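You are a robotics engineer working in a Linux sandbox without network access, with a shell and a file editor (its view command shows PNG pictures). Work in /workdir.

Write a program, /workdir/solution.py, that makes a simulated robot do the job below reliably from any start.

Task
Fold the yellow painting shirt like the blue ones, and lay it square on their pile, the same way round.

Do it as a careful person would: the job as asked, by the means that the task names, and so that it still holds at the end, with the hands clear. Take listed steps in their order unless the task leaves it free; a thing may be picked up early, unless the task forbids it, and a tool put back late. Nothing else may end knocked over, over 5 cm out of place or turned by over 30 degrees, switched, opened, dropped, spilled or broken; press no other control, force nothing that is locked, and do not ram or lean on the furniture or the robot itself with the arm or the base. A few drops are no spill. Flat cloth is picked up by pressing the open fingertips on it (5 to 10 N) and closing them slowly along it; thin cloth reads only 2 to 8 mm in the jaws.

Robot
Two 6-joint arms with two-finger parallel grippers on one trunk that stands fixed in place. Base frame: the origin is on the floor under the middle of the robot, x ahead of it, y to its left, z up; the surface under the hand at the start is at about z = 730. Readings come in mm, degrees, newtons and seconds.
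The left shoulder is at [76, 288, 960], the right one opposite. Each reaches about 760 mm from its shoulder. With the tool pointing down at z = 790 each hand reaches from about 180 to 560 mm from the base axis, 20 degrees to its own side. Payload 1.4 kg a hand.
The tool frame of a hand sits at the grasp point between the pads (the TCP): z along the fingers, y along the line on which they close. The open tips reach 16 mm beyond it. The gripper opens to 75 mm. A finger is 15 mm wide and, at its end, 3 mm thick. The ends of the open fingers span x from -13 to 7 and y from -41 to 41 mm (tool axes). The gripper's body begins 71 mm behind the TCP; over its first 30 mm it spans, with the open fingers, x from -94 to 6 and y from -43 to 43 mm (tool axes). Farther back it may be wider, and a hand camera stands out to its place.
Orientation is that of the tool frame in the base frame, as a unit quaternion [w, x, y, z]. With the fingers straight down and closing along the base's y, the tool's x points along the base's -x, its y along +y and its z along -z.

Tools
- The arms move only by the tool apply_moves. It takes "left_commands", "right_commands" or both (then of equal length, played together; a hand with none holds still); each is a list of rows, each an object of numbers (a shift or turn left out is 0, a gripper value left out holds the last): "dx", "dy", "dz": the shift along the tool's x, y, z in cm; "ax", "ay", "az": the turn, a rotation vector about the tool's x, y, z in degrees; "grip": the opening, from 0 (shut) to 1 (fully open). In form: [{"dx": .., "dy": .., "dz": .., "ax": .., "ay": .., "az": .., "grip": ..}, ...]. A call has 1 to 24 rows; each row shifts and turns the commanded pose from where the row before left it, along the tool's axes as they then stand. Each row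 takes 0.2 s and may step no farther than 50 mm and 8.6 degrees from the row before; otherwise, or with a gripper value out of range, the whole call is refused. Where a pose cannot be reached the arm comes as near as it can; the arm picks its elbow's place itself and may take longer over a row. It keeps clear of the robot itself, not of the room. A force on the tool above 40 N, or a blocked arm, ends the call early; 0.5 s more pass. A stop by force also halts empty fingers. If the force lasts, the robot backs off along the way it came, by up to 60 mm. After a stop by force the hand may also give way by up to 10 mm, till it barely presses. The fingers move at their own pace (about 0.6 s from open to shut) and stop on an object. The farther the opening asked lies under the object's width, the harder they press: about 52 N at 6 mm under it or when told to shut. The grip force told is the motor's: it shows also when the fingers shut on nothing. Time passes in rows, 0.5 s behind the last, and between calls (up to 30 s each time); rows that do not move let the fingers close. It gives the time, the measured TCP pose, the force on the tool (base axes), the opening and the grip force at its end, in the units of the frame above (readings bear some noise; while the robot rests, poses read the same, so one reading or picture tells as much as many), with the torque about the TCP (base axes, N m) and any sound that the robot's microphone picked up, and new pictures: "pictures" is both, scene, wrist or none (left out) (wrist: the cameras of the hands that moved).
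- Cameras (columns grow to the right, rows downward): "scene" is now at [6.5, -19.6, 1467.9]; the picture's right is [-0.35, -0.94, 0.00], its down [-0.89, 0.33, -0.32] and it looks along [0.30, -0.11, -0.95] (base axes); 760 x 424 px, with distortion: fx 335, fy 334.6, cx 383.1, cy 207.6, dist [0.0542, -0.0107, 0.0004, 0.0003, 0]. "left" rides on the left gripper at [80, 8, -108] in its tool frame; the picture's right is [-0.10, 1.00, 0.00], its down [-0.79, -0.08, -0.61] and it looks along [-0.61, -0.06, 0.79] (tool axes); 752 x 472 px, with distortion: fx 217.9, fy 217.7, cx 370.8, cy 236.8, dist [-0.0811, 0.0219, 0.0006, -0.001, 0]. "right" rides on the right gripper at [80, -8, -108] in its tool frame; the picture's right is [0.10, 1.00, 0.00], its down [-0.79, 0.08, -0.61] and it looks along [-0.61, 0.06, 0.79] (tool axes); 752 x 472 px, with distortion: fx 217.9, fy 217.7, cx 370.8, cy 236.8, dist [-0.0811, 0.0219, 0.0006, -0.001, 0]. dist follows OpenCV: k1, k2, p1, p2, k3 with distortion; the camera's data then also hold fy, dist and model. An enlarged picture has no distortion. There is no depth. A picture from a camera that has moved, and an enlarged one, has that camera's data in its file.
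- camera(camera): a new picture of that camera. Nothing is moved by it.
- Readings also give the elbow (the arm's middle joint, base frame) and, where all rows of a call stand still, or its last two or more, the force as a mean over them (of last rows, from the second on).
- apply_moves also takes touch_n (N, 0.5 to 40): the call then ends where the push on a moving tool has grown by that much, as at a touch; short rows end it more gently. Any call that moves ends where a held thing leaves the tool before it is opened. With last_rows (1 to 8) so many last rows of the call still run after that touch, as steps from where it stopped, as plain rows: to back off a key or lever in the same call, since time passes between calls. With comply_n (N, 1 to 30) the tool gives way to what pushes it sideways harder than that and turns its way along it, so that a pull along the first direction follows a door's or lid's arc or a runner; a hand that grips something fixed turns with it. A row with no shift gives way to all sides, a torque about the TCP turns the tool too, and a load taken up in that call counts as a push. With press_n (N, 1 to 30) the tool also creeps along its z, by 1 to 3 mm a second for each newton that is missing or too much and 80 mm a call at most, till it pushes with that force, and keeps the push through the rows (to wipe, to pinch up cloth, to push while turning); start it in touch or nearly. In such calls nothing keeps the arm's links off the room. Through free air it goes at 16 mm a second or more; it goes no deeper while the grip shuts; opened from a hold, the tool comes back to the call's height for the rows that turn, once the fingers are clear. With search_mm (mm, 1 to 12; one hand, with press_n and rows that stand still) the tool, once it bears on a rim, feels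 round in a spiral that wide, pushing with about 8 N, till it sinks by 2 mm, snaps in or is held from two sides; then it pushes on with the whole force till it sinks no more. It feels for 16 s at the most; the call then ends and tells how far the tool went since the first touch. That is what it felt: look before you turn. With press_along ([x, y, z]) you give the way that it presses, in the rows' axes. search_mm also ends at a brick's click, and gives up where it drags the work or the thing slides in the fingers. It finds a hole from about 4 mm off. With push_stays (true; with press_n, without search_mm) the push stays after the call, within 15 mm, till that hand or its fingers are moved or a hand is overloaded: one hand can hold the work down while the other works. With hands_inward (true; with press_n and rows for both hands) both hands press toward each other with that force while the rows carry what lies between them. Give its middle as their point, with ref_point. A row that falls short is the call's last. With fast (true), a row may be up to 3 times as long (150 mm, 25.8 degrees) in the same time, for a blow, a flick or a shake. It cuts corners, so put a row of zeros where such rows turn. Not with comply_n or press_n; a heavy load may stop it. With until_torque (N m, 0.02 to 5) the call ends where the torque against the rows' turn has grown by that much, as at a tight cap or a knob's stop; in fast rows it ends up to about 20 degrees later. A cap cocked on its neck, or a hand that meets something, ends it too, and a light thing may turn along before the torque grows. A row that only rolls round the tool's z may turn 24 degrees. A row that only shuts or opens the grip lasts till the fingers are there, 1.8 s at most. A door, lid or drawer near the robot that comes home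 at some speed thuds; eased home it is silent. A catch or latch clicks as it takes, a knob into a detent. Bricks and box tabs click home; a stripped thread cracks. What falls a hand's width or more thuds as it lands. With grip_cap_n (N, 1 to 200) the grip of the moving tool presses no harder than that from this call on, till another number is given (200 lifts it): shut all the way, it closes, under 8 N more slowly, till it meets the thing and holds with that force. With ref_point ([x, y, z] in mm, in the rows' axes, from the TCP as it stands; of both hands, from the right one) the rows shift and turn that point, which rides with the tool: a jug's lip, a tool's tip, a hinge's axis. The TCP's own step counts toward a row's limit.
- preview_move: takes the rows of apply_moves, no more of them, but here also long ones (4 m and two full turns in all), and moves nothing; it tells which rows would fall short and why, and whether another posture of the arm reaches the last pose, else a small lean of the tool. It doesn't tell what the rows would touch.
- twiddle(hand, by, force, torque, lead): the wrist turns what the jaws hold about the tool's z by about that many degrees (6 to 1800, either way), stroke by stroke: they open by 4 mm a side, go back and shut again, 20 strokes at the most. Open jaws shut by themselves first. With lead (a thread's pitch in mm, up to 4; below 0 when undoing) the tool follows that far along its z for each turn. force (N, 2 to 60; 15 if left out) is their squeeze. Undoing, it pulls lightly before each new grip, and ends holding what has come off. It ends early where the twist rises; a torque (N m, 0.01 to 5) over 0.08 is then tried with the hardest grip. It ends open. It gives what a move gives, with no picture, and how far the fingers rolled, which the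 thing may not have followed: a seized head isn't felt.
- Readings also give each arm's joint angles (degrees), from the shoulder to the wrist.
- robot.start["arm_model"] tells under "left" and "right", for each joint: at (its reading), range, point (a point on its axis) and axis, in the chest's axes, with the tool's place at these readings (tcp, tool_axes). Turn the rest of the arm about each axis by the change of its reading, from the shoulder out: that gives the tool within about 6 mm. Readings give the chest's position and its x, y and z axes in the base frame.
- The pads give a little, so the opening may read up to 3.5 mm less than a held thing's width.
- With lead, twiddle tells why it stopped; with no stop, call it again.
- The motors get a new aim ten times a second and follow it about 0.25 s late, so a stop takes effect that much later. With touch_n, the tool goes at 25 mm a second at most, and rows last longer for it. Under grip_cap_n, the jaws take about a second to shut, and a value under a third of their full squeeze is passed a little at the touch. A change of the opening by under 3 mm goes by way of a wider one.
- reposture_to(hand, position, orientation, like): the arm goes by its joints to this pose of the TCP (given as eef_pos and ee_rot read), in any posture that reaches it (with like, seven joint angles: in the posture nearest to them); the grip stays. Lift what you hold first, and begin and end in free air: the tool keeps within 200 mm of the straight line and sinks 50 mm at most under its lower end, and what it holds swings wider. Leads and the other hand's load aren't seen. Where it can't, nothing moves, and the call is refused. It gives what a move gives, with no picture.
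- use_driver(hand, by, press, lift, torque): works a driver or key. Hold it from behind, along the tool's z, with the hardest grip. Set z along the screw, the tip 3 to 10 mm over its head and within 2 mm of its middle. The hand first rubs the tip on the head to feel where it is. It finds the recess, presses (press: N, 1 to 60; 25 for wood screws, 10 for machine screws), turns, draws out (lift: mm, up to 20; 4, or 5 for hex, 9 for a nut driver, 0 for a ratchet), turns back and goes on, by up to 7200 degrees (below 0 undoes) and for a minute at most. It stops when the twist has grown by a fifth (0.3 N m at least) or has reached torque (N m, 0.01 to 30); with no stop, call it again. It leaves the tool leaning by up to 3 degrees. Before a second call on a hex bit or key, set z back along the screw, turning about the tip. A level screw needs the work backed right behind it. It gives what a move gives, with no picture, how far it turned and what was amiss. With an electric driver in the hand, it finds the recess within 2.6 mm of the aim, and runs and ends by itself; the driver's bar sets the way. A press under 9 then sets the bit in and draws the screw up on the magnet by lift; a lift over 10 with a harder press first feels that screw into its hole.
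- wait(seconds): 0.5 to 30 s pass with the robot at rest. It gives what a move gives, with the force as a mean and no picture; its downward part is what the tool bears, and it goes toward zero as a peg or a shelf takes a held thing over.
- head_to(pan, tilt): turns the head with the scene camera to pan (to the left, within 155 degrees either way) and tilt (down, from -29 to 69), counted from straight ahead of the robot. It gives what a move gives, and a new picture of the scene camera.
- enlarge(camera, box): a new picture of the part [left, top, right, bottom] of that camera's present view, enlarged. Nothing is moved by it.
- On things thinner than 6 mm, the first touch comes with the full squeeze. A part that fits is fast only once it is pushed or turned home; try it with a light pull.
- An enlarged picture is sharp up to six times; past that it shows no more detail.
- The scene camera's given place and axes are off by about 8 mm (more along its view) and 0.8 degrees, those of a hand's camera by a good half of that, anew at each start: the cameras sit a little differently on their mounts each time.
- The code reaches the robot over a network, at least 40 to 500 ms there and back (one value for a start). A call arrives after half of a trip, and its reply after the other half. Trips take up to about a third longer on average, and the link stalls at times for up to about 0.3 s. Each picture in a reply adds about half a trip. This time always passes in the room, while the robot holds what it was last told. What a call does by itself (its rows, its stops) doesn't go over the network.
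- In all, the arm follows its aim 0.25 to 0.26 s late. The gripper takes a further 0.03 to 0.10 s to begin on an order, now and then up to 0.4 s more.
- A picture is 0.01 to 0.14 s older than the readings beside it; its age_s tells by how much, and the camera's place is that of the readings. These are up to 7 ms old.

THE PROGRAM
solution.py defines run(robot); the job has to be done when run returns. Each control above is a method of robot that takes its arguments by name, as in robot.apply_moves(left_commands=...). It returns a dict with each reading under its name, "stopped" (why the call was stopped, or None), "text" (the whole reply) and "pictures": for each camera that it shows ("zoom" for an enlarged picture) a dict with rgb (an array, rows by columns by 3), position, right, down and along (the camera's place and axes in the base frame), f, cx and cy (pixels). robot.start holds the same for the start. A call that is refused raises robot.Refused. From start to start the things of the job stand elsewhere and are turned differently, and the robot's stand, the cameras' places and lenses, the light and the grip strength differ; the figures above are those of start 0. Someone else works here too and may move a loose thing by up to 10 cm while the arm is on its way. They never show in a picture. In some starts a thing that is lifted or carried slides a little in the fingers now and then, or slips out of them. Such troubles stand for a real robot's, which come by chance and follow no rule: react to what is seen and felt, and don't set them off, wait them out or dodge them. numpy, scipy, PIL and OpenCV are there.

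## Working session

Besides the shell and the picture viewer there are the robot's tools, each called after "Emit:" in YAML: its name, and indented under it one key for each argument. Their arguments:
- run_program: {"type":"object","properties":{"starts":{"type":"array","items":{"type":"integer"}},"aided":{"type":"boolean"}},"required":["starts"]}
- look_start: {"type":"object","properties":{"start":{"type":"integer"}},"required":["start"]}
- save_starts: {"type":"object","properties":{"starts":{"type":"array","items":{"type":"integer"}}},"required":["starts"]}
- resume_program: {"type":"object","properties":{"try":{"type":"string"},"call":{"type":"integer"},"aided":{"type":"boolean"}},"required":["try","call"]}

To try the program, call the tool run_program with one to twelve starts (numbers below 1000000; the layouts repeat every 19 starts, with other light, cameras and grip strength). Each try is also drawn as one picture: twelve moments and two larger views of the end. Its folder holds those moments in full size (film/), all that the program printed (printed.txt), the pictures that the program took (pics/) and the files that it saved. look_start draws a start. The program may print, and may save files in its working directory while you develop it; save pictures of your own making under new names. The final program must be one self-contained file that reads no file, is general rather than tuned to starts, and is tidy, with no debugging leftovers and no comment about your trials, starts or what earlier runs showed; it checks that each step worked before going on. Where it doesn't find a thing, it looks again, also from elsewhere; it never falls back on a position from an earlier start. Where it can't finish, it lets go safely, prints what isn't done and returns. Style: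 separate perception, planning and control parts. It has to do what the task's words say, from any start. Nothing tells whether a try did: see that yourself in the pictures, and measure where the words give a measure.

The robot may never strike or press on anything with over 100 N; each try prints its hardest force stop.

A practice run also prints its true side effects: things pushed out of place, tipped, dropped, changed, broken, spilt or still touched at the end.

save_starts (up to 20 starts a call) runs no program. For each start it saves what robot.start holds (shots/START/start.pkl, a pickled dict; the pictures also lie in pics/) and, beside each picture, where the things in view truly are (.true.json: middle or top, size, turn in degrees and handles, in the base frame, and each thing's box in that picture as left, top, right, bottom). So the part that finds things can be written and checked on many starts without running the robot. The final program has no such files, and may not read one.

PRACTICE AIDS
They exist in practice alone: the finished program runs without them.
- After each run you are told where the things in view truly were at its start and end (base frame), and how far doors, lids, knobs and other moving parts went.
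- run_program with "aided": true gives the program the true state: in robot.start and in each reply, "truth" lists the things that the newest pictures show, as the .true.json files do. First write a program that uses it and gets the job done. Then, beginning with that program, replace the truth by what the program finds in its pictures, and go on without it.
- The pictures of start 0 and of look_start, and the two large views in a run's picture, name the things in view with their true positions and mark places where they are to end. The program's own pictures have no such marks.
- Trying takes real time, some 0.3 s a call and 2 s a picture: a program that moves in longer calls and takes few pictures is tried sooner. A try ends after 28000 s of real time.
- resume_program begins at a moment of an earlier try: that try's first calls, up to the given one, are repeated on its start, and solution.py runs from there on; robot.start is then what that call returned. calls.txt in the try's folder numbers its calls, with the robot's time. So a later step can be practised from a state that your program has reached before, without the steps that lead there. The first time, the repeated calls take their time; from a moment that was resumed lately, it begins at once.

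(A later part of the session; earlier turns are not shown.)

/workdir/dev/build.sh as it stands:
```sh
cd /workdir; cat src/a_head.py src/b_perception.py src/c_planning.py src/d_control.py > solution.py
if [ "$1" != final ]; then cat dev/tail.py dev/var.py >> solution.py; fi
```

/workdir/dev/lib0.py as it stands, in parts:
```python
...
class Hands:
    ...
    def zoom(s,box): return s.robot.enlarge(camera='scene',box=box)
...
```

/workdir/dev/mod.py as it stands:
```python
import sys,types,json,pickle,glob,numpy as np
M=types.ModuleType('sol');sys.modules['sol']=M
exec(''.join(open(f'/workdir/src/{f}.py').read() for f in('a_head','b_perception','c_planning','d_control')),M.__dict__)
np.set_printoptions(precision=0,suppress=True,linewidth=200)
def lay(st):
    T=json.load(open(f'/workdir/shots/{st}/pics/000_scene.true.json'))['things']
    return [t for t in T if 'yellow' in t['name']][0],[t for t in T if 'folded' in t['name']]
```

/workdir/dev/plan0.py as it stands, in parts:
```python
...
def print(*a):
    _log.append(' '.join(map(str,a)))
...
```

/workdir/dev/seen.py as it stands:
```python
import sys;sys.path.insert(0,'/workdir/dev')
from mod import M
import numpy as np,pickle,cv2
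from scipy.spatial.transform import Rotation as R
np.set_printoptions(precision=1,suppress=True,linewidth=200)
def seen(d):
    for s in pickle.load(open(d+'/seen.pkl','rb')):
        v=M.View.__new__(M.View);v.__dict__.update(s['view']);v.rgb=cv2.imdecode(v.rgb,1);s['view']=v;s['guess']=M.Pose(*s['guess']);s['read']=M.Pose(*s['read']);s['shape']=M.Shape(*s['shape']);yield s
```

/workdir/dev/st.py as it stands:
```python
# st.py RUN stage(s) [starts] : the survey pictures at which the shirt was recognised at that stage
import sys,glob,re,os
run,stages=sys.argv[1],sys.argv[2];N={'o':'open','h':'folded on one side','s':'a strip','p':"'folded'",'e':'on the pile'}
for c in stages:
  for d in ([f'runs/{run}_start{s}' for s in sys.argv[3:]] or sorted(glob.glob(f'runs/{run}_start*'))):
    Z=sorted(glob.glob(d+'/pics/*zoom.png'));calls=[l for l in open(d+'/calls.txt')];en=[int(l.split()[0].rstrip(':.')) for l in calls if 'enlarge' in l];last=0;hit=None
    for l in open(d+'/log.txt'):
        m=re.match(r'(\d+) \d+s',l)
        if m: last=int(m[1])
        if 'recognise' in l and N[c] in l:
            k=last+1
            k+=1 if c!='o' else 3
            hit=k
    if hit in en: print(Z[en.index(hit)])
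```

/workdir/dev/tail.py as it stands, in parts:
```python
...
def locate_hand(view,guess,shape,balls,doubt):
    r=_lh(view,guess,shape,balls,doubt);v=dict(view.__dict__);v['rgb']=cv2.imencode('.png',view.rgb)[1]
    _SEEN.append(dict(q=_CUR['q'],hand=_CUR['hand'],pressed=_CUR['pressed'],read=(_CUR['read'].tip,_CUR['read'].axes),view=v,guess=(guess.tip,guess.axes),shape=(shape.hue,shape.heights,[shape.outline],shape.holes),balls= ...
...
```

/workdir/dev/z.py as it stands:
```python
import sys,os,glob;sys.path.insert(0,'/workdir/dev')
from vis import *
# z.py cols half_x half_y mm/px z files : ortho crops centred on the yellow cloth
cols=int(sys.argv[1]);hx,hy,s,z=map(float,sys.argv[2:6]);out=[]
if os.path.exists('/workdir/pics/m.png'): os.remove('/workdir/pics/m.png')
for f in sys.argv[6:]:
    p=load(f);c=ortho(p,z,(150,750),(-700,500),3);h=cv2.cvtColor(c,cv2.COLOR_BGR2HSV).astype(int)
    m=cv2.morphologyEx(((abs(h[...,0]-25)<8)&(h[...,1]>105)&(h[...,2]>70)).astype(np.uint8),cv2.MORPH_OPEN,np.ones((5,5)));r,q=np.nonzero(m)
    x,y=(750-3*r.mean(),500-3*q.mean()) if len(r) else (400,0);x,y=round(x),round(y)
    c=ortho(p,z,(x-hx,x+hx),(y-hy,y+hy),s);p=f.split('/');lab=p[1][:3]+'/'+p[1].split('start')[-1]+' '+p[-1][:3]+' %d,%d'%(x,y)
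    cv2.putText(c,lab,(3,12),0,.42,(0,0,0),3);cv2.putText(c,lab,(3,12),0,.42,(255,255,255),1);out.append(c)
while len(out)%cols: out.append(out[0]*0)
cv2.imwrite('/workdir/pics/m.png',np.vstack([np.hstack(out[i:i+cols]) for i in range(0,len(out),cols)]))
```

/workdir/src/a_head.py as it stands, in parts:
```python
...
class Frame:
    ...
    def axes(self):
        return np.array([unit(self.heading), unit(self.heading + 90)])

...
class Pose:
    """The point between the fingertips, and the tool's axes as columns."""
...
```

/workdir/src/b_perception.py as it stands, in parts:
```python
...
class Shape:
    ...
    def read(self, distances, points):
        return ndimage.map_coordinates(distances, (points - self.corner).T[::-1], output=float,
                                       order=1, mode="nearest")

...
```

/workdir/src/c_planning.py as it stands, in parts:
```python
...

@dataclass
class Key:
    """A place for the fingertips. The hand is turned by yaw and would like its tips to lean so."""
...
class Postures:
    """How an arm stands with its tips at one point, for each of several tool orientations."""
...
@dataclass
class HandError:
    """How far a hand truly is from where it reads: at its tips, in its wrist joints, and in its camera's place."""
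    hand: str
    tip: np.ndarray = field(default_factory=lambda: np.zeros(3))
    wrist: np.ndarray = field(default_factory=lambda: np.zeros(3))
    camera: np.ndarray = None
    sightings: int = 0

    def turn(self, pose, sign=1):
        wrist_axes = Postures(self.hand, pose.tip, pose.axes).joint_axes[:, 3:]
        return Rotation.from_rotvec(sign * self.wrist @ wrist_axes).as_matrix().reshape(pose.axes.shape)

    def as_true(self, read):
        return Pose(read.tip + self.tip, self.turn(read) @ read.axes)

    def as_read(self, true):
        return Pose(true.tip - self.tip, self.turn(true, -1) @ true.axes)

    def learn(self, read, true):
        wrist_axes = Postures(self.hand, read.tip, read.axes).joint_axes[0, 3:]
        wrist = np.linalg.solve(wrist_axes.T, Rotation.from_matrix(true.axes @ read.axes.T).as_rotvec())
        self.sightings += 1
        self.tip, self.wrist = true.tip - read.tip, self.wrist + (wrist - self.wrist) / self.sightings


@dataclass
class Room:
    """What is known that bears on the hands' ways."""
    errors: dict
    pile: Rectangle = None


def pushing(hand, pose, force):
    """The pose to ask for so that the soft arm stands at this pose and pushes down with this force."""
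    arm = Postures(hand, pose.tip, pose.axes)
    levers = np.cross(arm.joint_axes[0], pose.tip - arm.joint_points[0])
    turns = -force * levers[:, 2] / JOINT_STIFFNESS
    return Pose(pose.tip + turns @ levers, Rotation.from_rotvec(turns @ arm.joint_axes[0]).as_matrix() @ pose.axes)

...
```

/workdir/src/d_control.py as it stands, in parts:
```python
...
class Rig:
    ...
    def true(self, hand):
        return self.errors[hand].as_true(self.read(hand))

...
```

View /workdir/pics/m.png

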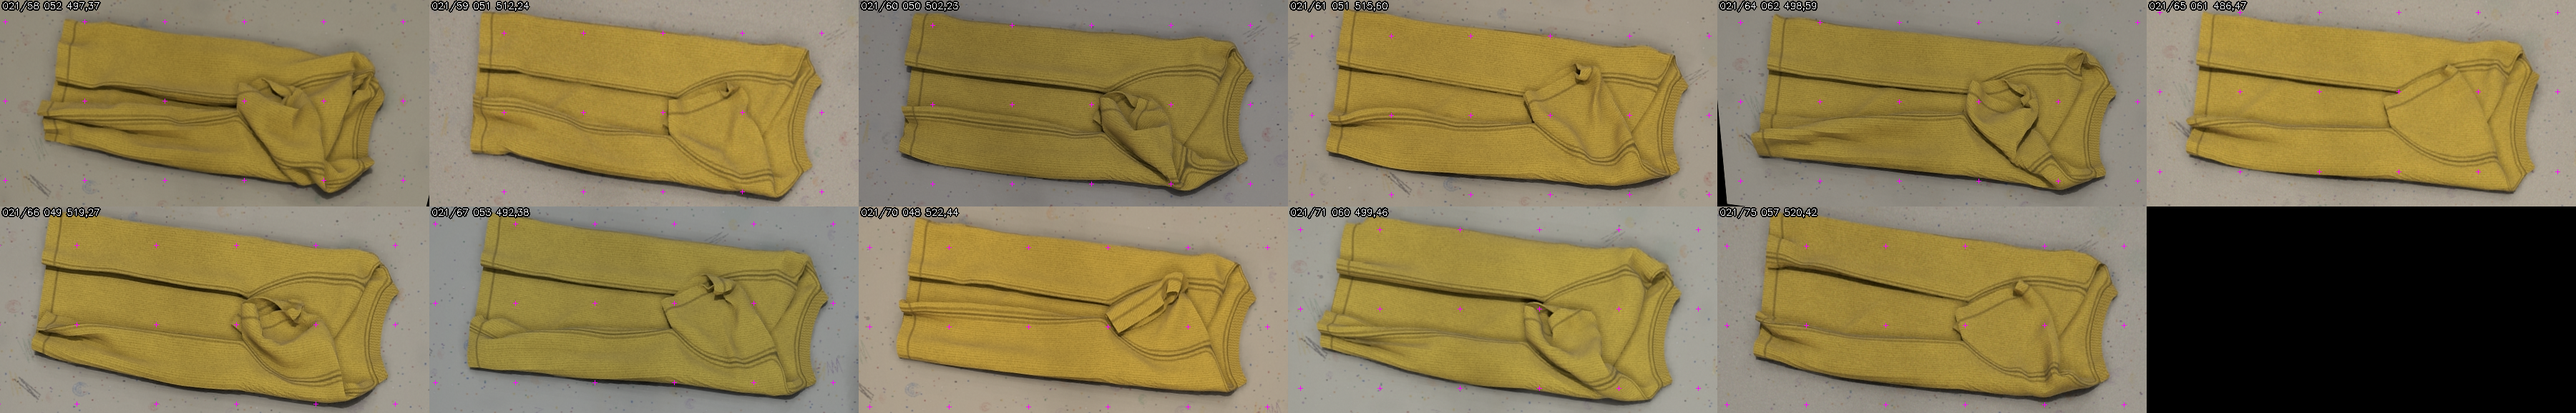

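```bash
cd /workdir; python3 dev/z.py 5 150 165 0.9 750 $(python3 dev/st.py 021 p); cp pics/m.png pics/m1.png;  python3 dev/z.py 5 160 150 0.85 780 $(python3 dev/st.py 021 e); cat dev/dry2.py
```

```text
# offline check of the motions: fake robot, fake perception
import sys,pickle,json,numpy as np,time
from scipy.spatial.transform import Rotation as Rot
np.set_printoptions(precision=0,suppress=True,linewidth=200)
def dry(st,over={},move=(0,0),quiet=False):
    import types;M=types.ModuleType('sol');sys.modules['sol']=M;G=M.__dict__
    exec(''.join(open(f'/workdir/src/{f}.py').read() for f in('a_head','b_perception','c_planning','d_control')),G)
    V={};exec(open('/workdir/dev/var.py').read(),V);G.update(V['_VARIANTS'].get(st,{}));G.update(over)
    T=json.load(open(f'/workdir/shots/{st}/pics/000_scene.true.json'))['things'];y=[t for t in T if 'yellow' in t['name']][0];pc=np.array([t for t in T if 'folded' in t['name']][0]['centre'][:2])
    c=np.array(y['own_corners'])[:,:2];o=(c[0]+c[1])/2;shirt=M.Frame(o+move,M.heading_of(np.array(y['neck'][:2])-o));pile=M.Rectangle(pc-[5,0],0,214,178);out=[]
    class Fake:
        def __init__(s):
            s.start=pickle.load(open(f'/workdir/shots/{st}/start.pkl','rb'));s.r=dict(s.start);s.c={h:(np.array(s.r[h+'_eef_pos']),Rot.from_quat(np.roll(s.r[h+'_ee_rot'],-1)).as_matrix()) for h in M.BOTH};s.tag=''
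        def apply_moves(s,left_commands=None,right_commands=None,**k):
            rows={h:v for h,v in(('left',left_commands),('right',right_commands)) if v};n=len(next(iter(rows.values())));w={};s.r=dict(s.r)
            def rec(k,v,lim,x=''):
                if v<lim and (k not in w or v<w[k][0]): w[k]=(v,x)
            for i in range(n):
                S={}
                for h in s.c:
                    p,R=s.c[h]
                    if h in rows:
                        r=rows[h][i];d=np.array([r.get(a,0)*10 for a in('dx','dy','dz')]);a=[r.get(a,0) for a in('ax','ay','az')];assert np.linalg.norm(d)<50*(1+2*k.get("fast",0)) and np.linalg.norm(a)<8.6*(1+2*k.get("fast",0))
                        p=p+R@d;R=R@Rot.from_rotvec(a,degrees=True).as_matrix();s.c[h]=(p,R)
                        if 'grip' in r: s.r[h+'_width']=max(r['grip']*75,5)
                    tip=p+R@M.TIP_IN_TOOL;low=tip[2]<728
                    if not low: s.r[h+'_eef_pos']=p;s.r[h+'_ee_rot']=np.roll(Rot.from_matrix(R).as_quat(),1)
                    A=M.Postures(h,tip,R);B=S[h]=A.balls[0];x=(tip,M.key_of(M.Pose(tip,R)).lean)
                    rec('ik'+h[0],A.margin[0],5,x);rec('slab'+h[0],(np.linalg.norm(B-np.clip(B,*M.PLATE),axis=1)-M.RADII).min(),15,x);rec('tab'+h[0],(B[:,2]-M.RADII).min()-730+50*low,10,x)
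                    rec('wall'+h[0],382+pc[0]-max((B[:,0]+M.RADII).max(),tip[0]+12),12,x);rec('door'+h[0],500-(B[:,1]+M.RADII).max(),10,x)
                rec('arms',(np.linalg.norm(S['left'][:,None]-S['right'],axis=2)-M.RADII-M.RADII[:,None]).min(),22,x)
            s.r['t']+=n*.2+.7
            if w: out.append('   !! %s '%s.tag+' '.join('%s %.0f %s%s'%(k,v[0],*v[1]) for k,v in w.items()))
            return s.r
    f=Fake();rig=M.Rig(f);rig.room.pile=pile;t0=time.time()
    exec(open('/workdir/dev/dryflow.py').read(),dict(G,f=f,rig=rig,shirt=shirt,pile=pile,out=out,ALL=st in(3,8,6)))
    print('== %d t%.0f cpu%.0f'%(st,f.r['t'],time.time()-t0),'\n'.join(out))
if __name__=='__main__':
    for st in sys.argv[1:] or range(19): dry(int(st))
```

View /workdir/pics/m1.png

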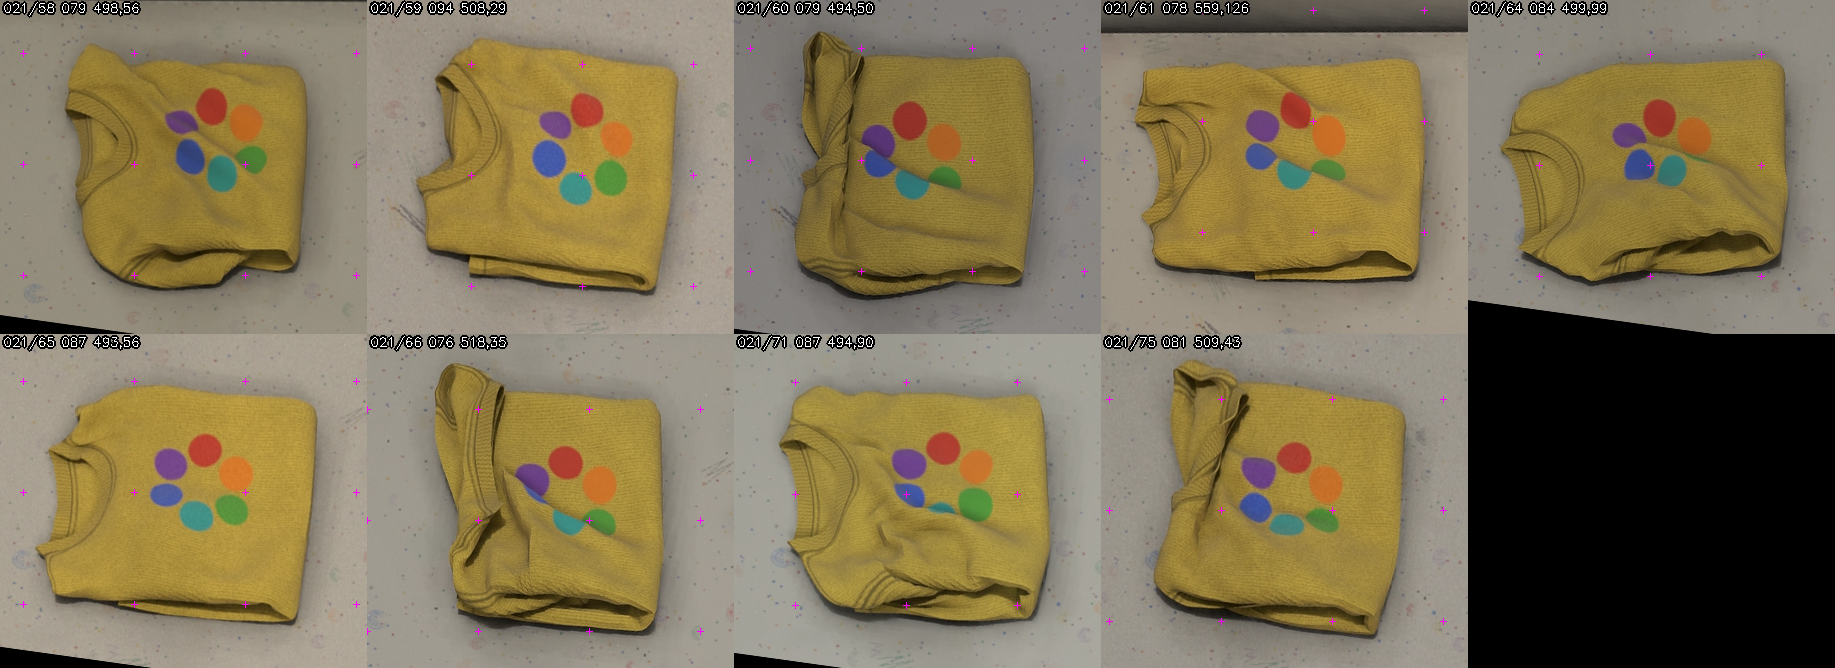

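View /workdir/pics/m.png

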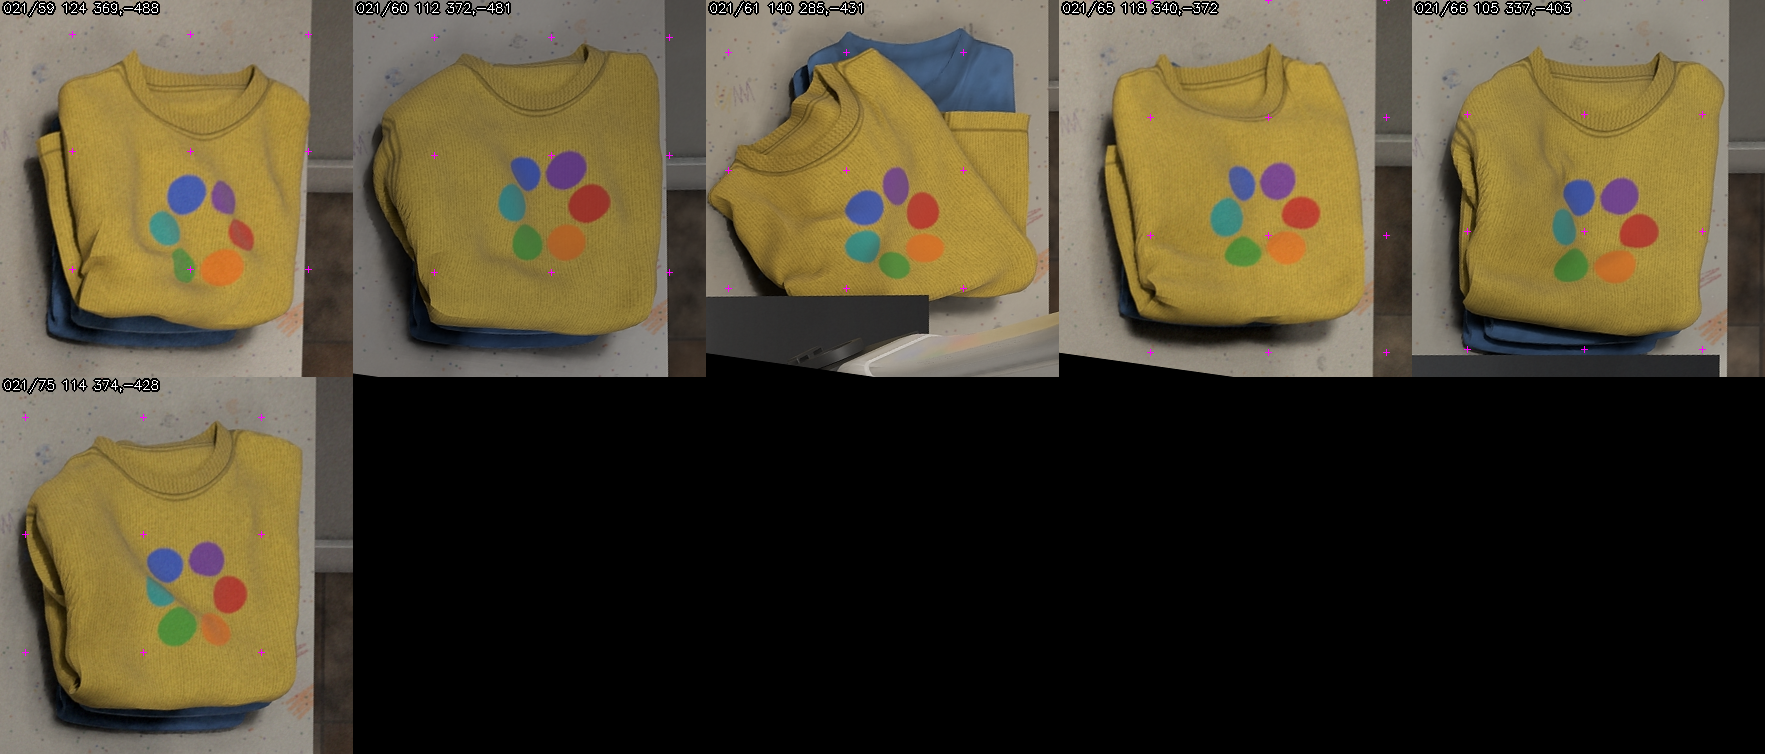

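```bash
cd /workdir; cp -r src src_P2; python3 - <<'E'
import re
p='src/c_planning.py';s=open(p).read()
a=s.index('@dataclass\nclass HandError');b=s.index('@dataclass\nclass Room')
s=s[:a]+'''class HandError:
    """Why a hand is not where it reads: offsets in its six joints, and a shift of the whole arm."""

    def __init__(self, hand):
        self.hand = hand
        self.causes = np.array([0, 0.4, 0.3, 0.5, 0, 0, 0, 0, 0])
        self.spread = np.diag([1.1, 0.6, 0.6, 2.5, 2, 3, 14, 14, 3]) ** 2
        self.camera = None   # how far its camera sits from the stated place
        self.known = False

    def effects(self, pose):
        """How each cause shifts the fingertips and turns the tool."""
        arm = Postures(self.hand, pose.tip, pose.axes)
        levers = np.radians(np.cross(arm.joint_axes, pose.tip.reshape(-1, 1, 3) - arm.joint_points))
        return np.hstack([np.dstack([levers, arm.joint_axes]), np.tile(np.eye(3, 6), (len(levers), 1, 1))])

    @staticmethod
    def displaced(pose, error):
        turn = Rotation.from_rotvec(error[:, 3:], degrees=True).as_matrix()
        return Pose(np.squeeze(pose.tip + error[:, :3]), np.squeeze(turn @ pose.axes))

    def as_true(self, read):
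        return self.displaced(read, self.causes @ self.effects(read))

    def as_read(self, true):
        nearly = self.displaced(true, -self.causes @ self.effects(true))
        return self.displaced(true, -self.causes @ self.effects(nearly))

    def learn(self, read, true, noise):
        """Weigh a sighting against what is known. The shift may differ a little from place to place."""
        seen = np.r_[true.tip - read.tip, Rotation.from_matrix(true.axes @ read.axes.T).as_rotvec(degrees=True)]
        effects, spread = self.effects(read)[0], self.spread + np.diag([0] * 6 + [4, 4, 2])
        gain = spread @ effects @ np.linalg.inv(effects.T @ spread @ effects + np.diag(noise) ** 2)
        self.causes = self.causes + gain @ (seen - self.causes @ effects)
        self.spread, self.known = spread - gain @ effects.T @ spread, True


'''+s[b:]
open(p,'w').write(s)
E
cat > dev/re20.py <<'E'
from seen import *
import glob
from multiprocessing import Pool
def f(d):
    E={h:M.HandError(h) for h in M.BOTH};o=d.split('start')[-1]
    for s in seen(d):
        e=E[s['hand']];read=s['read'];g=e.as_true(read);v=s['view'];T=g.axes@s['guess'].axes.T
        v.position=g.tip+T@(v.position-s['guess'].tip);v.axes=v.axes@T.T;thick=np.ptp(s['shape'].heights)>=5
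        t,q=M.locate_hand(v,g,s['shape'],s['balls'],M.THICK_DOUBT if thick else M.FLAT_DOUBT if e.known else M.FIRST_DOUBT)
        if e.known: o+=' %s%s%.1f'%(s['hand'][0],np.round(t.tip-g.tip).astype(int)[:2 if thick else 3],q)
        if q>.6 and not thick: e.learn(read,t,[1,1,1.5,.5,.5,.4])
    return o
if __name__=='__main__': print('\n'.join(Pool(2).map(f,sorted(glob.glob('/workdir/runs/%s_*'%sys.argv[1])))))
E
cd dev; time python3 re20.py 020
```

```text
26 l[ 3 -3 -1]1.0 r[-3 -6 -5]1.0 l[ 1  0 -2]0.9 r[ 8 -1 -2]0.9 l[-9  3]1.0 r[-3  4]0.9 r[0 9]1.0 l[-6 -1]0.9 r[-5  0]0.9
38 l[-1  0 -3]1.0 r[-2 -3 -6]1.0 l[ 3 -4 -1]0.8 r[ 7  1 -4]0.9 l[-6  8]1.0 r[-5  1]1.0 r[-2 -6]1.0 l[-3  8]1.0 r[-5 -1]0.7
39 l[ 6  2 -2]0.7 r[-5  3 -1]1.0 l[ 2 -3 -1]0.9 r[ 3 -3 -1]1.0 l[-13   6]1.0 r[-1  2]0.7 r[-4 11]1.0 l[-11   8]1.0 r[1 2]0.9
40 l[ 4  4 -1]0.9 r[ 1  2 -2]1.0 l[ 1 -3 -3]1.0 r[ 2 -4 -1]1.0 l[-7  4]1.0 r[-3  0]1.0 r[-1  1]1.0 l[-7  7]0.9 r[ 1 -1]0.9
43 l[ 2 -1  0]1.0 r[ 0 -5 -4]1.0 l[ 2 -2 -3]0.9 r[ 3 -4 -1]1.0 l[-9  0]1.0 r[0 3]0.8 r[0 7]1.0 l[-5  0]1.0 r[0 1]1.0
48 l[ 5  3 -1]1.0 r[-7  2 -3]1.0 l[ 1 -3 -3]0.9 r[ 6 -3 -2]0.9 l[-11  11]1.0 r[-7  4]0.8 r[-5  8]1.0 l[-9 10]1.0 r[-5 -4]0.9
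51 l[3 5 1]0.6 r[ 1 -3 -4]1.0 l[ 3 -2 -2]1.0 r[ 1 -1 -3]1.0 l[-13   6]1.0 r[-2  6]0.9 r[-1  5]0.9 l[-8  5]1.0 r[4 2]0.9
52 l[ 3 -2  0]1.0 r[ 0 -4 -4]1.0 l[ 0 -2 -3]0.7 r[ 3 -3  0]1.0 l[-7  2]1.0 r[-4  3]0.8 r[-3  7]1.0 l[-7  8]0.9 r[-2  2]0.8
53 l[1 7 0]1.0 r[ 2  0 -3]1.0 l[ 4 -6 -2]0.9 r[ 3 -4 -3]0.9 l[-7  3]1.0 r[-5  3]1.0 r[-4  4]1.0 l[-5  5]1.0 r[-2  2]0.9
55 l[ 2 -2  1]1.0 r[-3  1 -5]1.0 l[ 2 -2 -3]0.9 r[ 4 -1  2]1.0 l[-5  6]1.0 r[-4  4]1.0 r[0 2]1.0 l[-4 10]1.0 r[ 2 -1]0.9
real	0m22.142s
user	0m35.787s
sys	0m0.780s
```

```bash
cd /workdir; tail -22 runs/021_start73/log.txt | cut -c1-160 | head -12; grep -B8 Traceback runs/021_start70/log.txt | cut -c1-160; python3 - <<'E'
import glob,cv2,numpy as np
ims=[cv2.imread(sorted(glob.glob(f'/workdir/runs/021_start{s}/pics/*zoom.png'))[-1]) for s in (70,73)]
cv2.imwrite('/workdir/pics/m.png',np.hstack([cv2.resize(i,(900,int(900*ims[0].shape[0]/ims[0].shape[1]))) for i in ims]));print(ims[0].shape)
E
```

```text
     locate_hand [8.6 1.9 1.8] [-0.8 -0.1 -1.1] q1.00
     camera_shift [-0.4  0.4 -5. ]
     locate_hand [10.6 -3.5 -0. ] [-3.4 -1.9  1.1] q1.00
     fit_cut [275.1  93.7] h-10.1 s1.000 q1.00
     recognise_shirt ('open', 160458)
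9 17s travel/take | l [284.  -8. 820.] F[-4.  6.  0.] w38.0 | r [637. -67. 814.] F[5. 3. 0.] w38.0
Traceback (most recent call last):
  File "solution.py", line 1223, in run
    try: _run(spy)
         ~~~~^^^^^
  File "solution.py", line 1154, in run
    undone = Job(robot).run()
32 74s carry/fold_second_side | l [474. 256. 760.] F[-4.  0.  0.] w3.5 | r [513. -69. 798.] F[-11.  -5.  -0.] w1.6
33 76s let_go/fold_second_side | l [511. 250. 760.] F[ 3. -1.  1.] w40.5 | r [552. -76. 792.] F[-7. -2. -0.] w39.7
34 79s let_go/fold_second_side | l [522. 249. 859.] F[-4.  1. -1.] w40.5 | r [545. -95. 890.] F[-12.  -5.  -3.] w39.7
35 86s travel/park | l [268. 357. 981.] F[-4.  1. -2.] w40.5 | r [ 159. -530.  983.] F[-4.  5. -3.] w39.7
     fit_rectangle Y [498.5  53.4] h-96.8 427x171
     recognise_shirt ('a strip', 73361)
_STATE= [[-24.9, 10.7, 4.8], [[[-0.1, 3.7, 0.4], [0.013, 0.055, -0.066], [5.4, -0.3, -9.1]], [[1.4, -4.8, -2.5], [0.004, 0.014, -0.033], [7.5, -1.8, -3.8]]]]
38 94s travel/take | l [ 393. -128.  816.] F[-1.  3.  2.] w38.3 | r [ 521. -137.  816.] F[ 8.  2. -2.] w37.5
Traceback (most recent call last):
(422, 760, 3)
```

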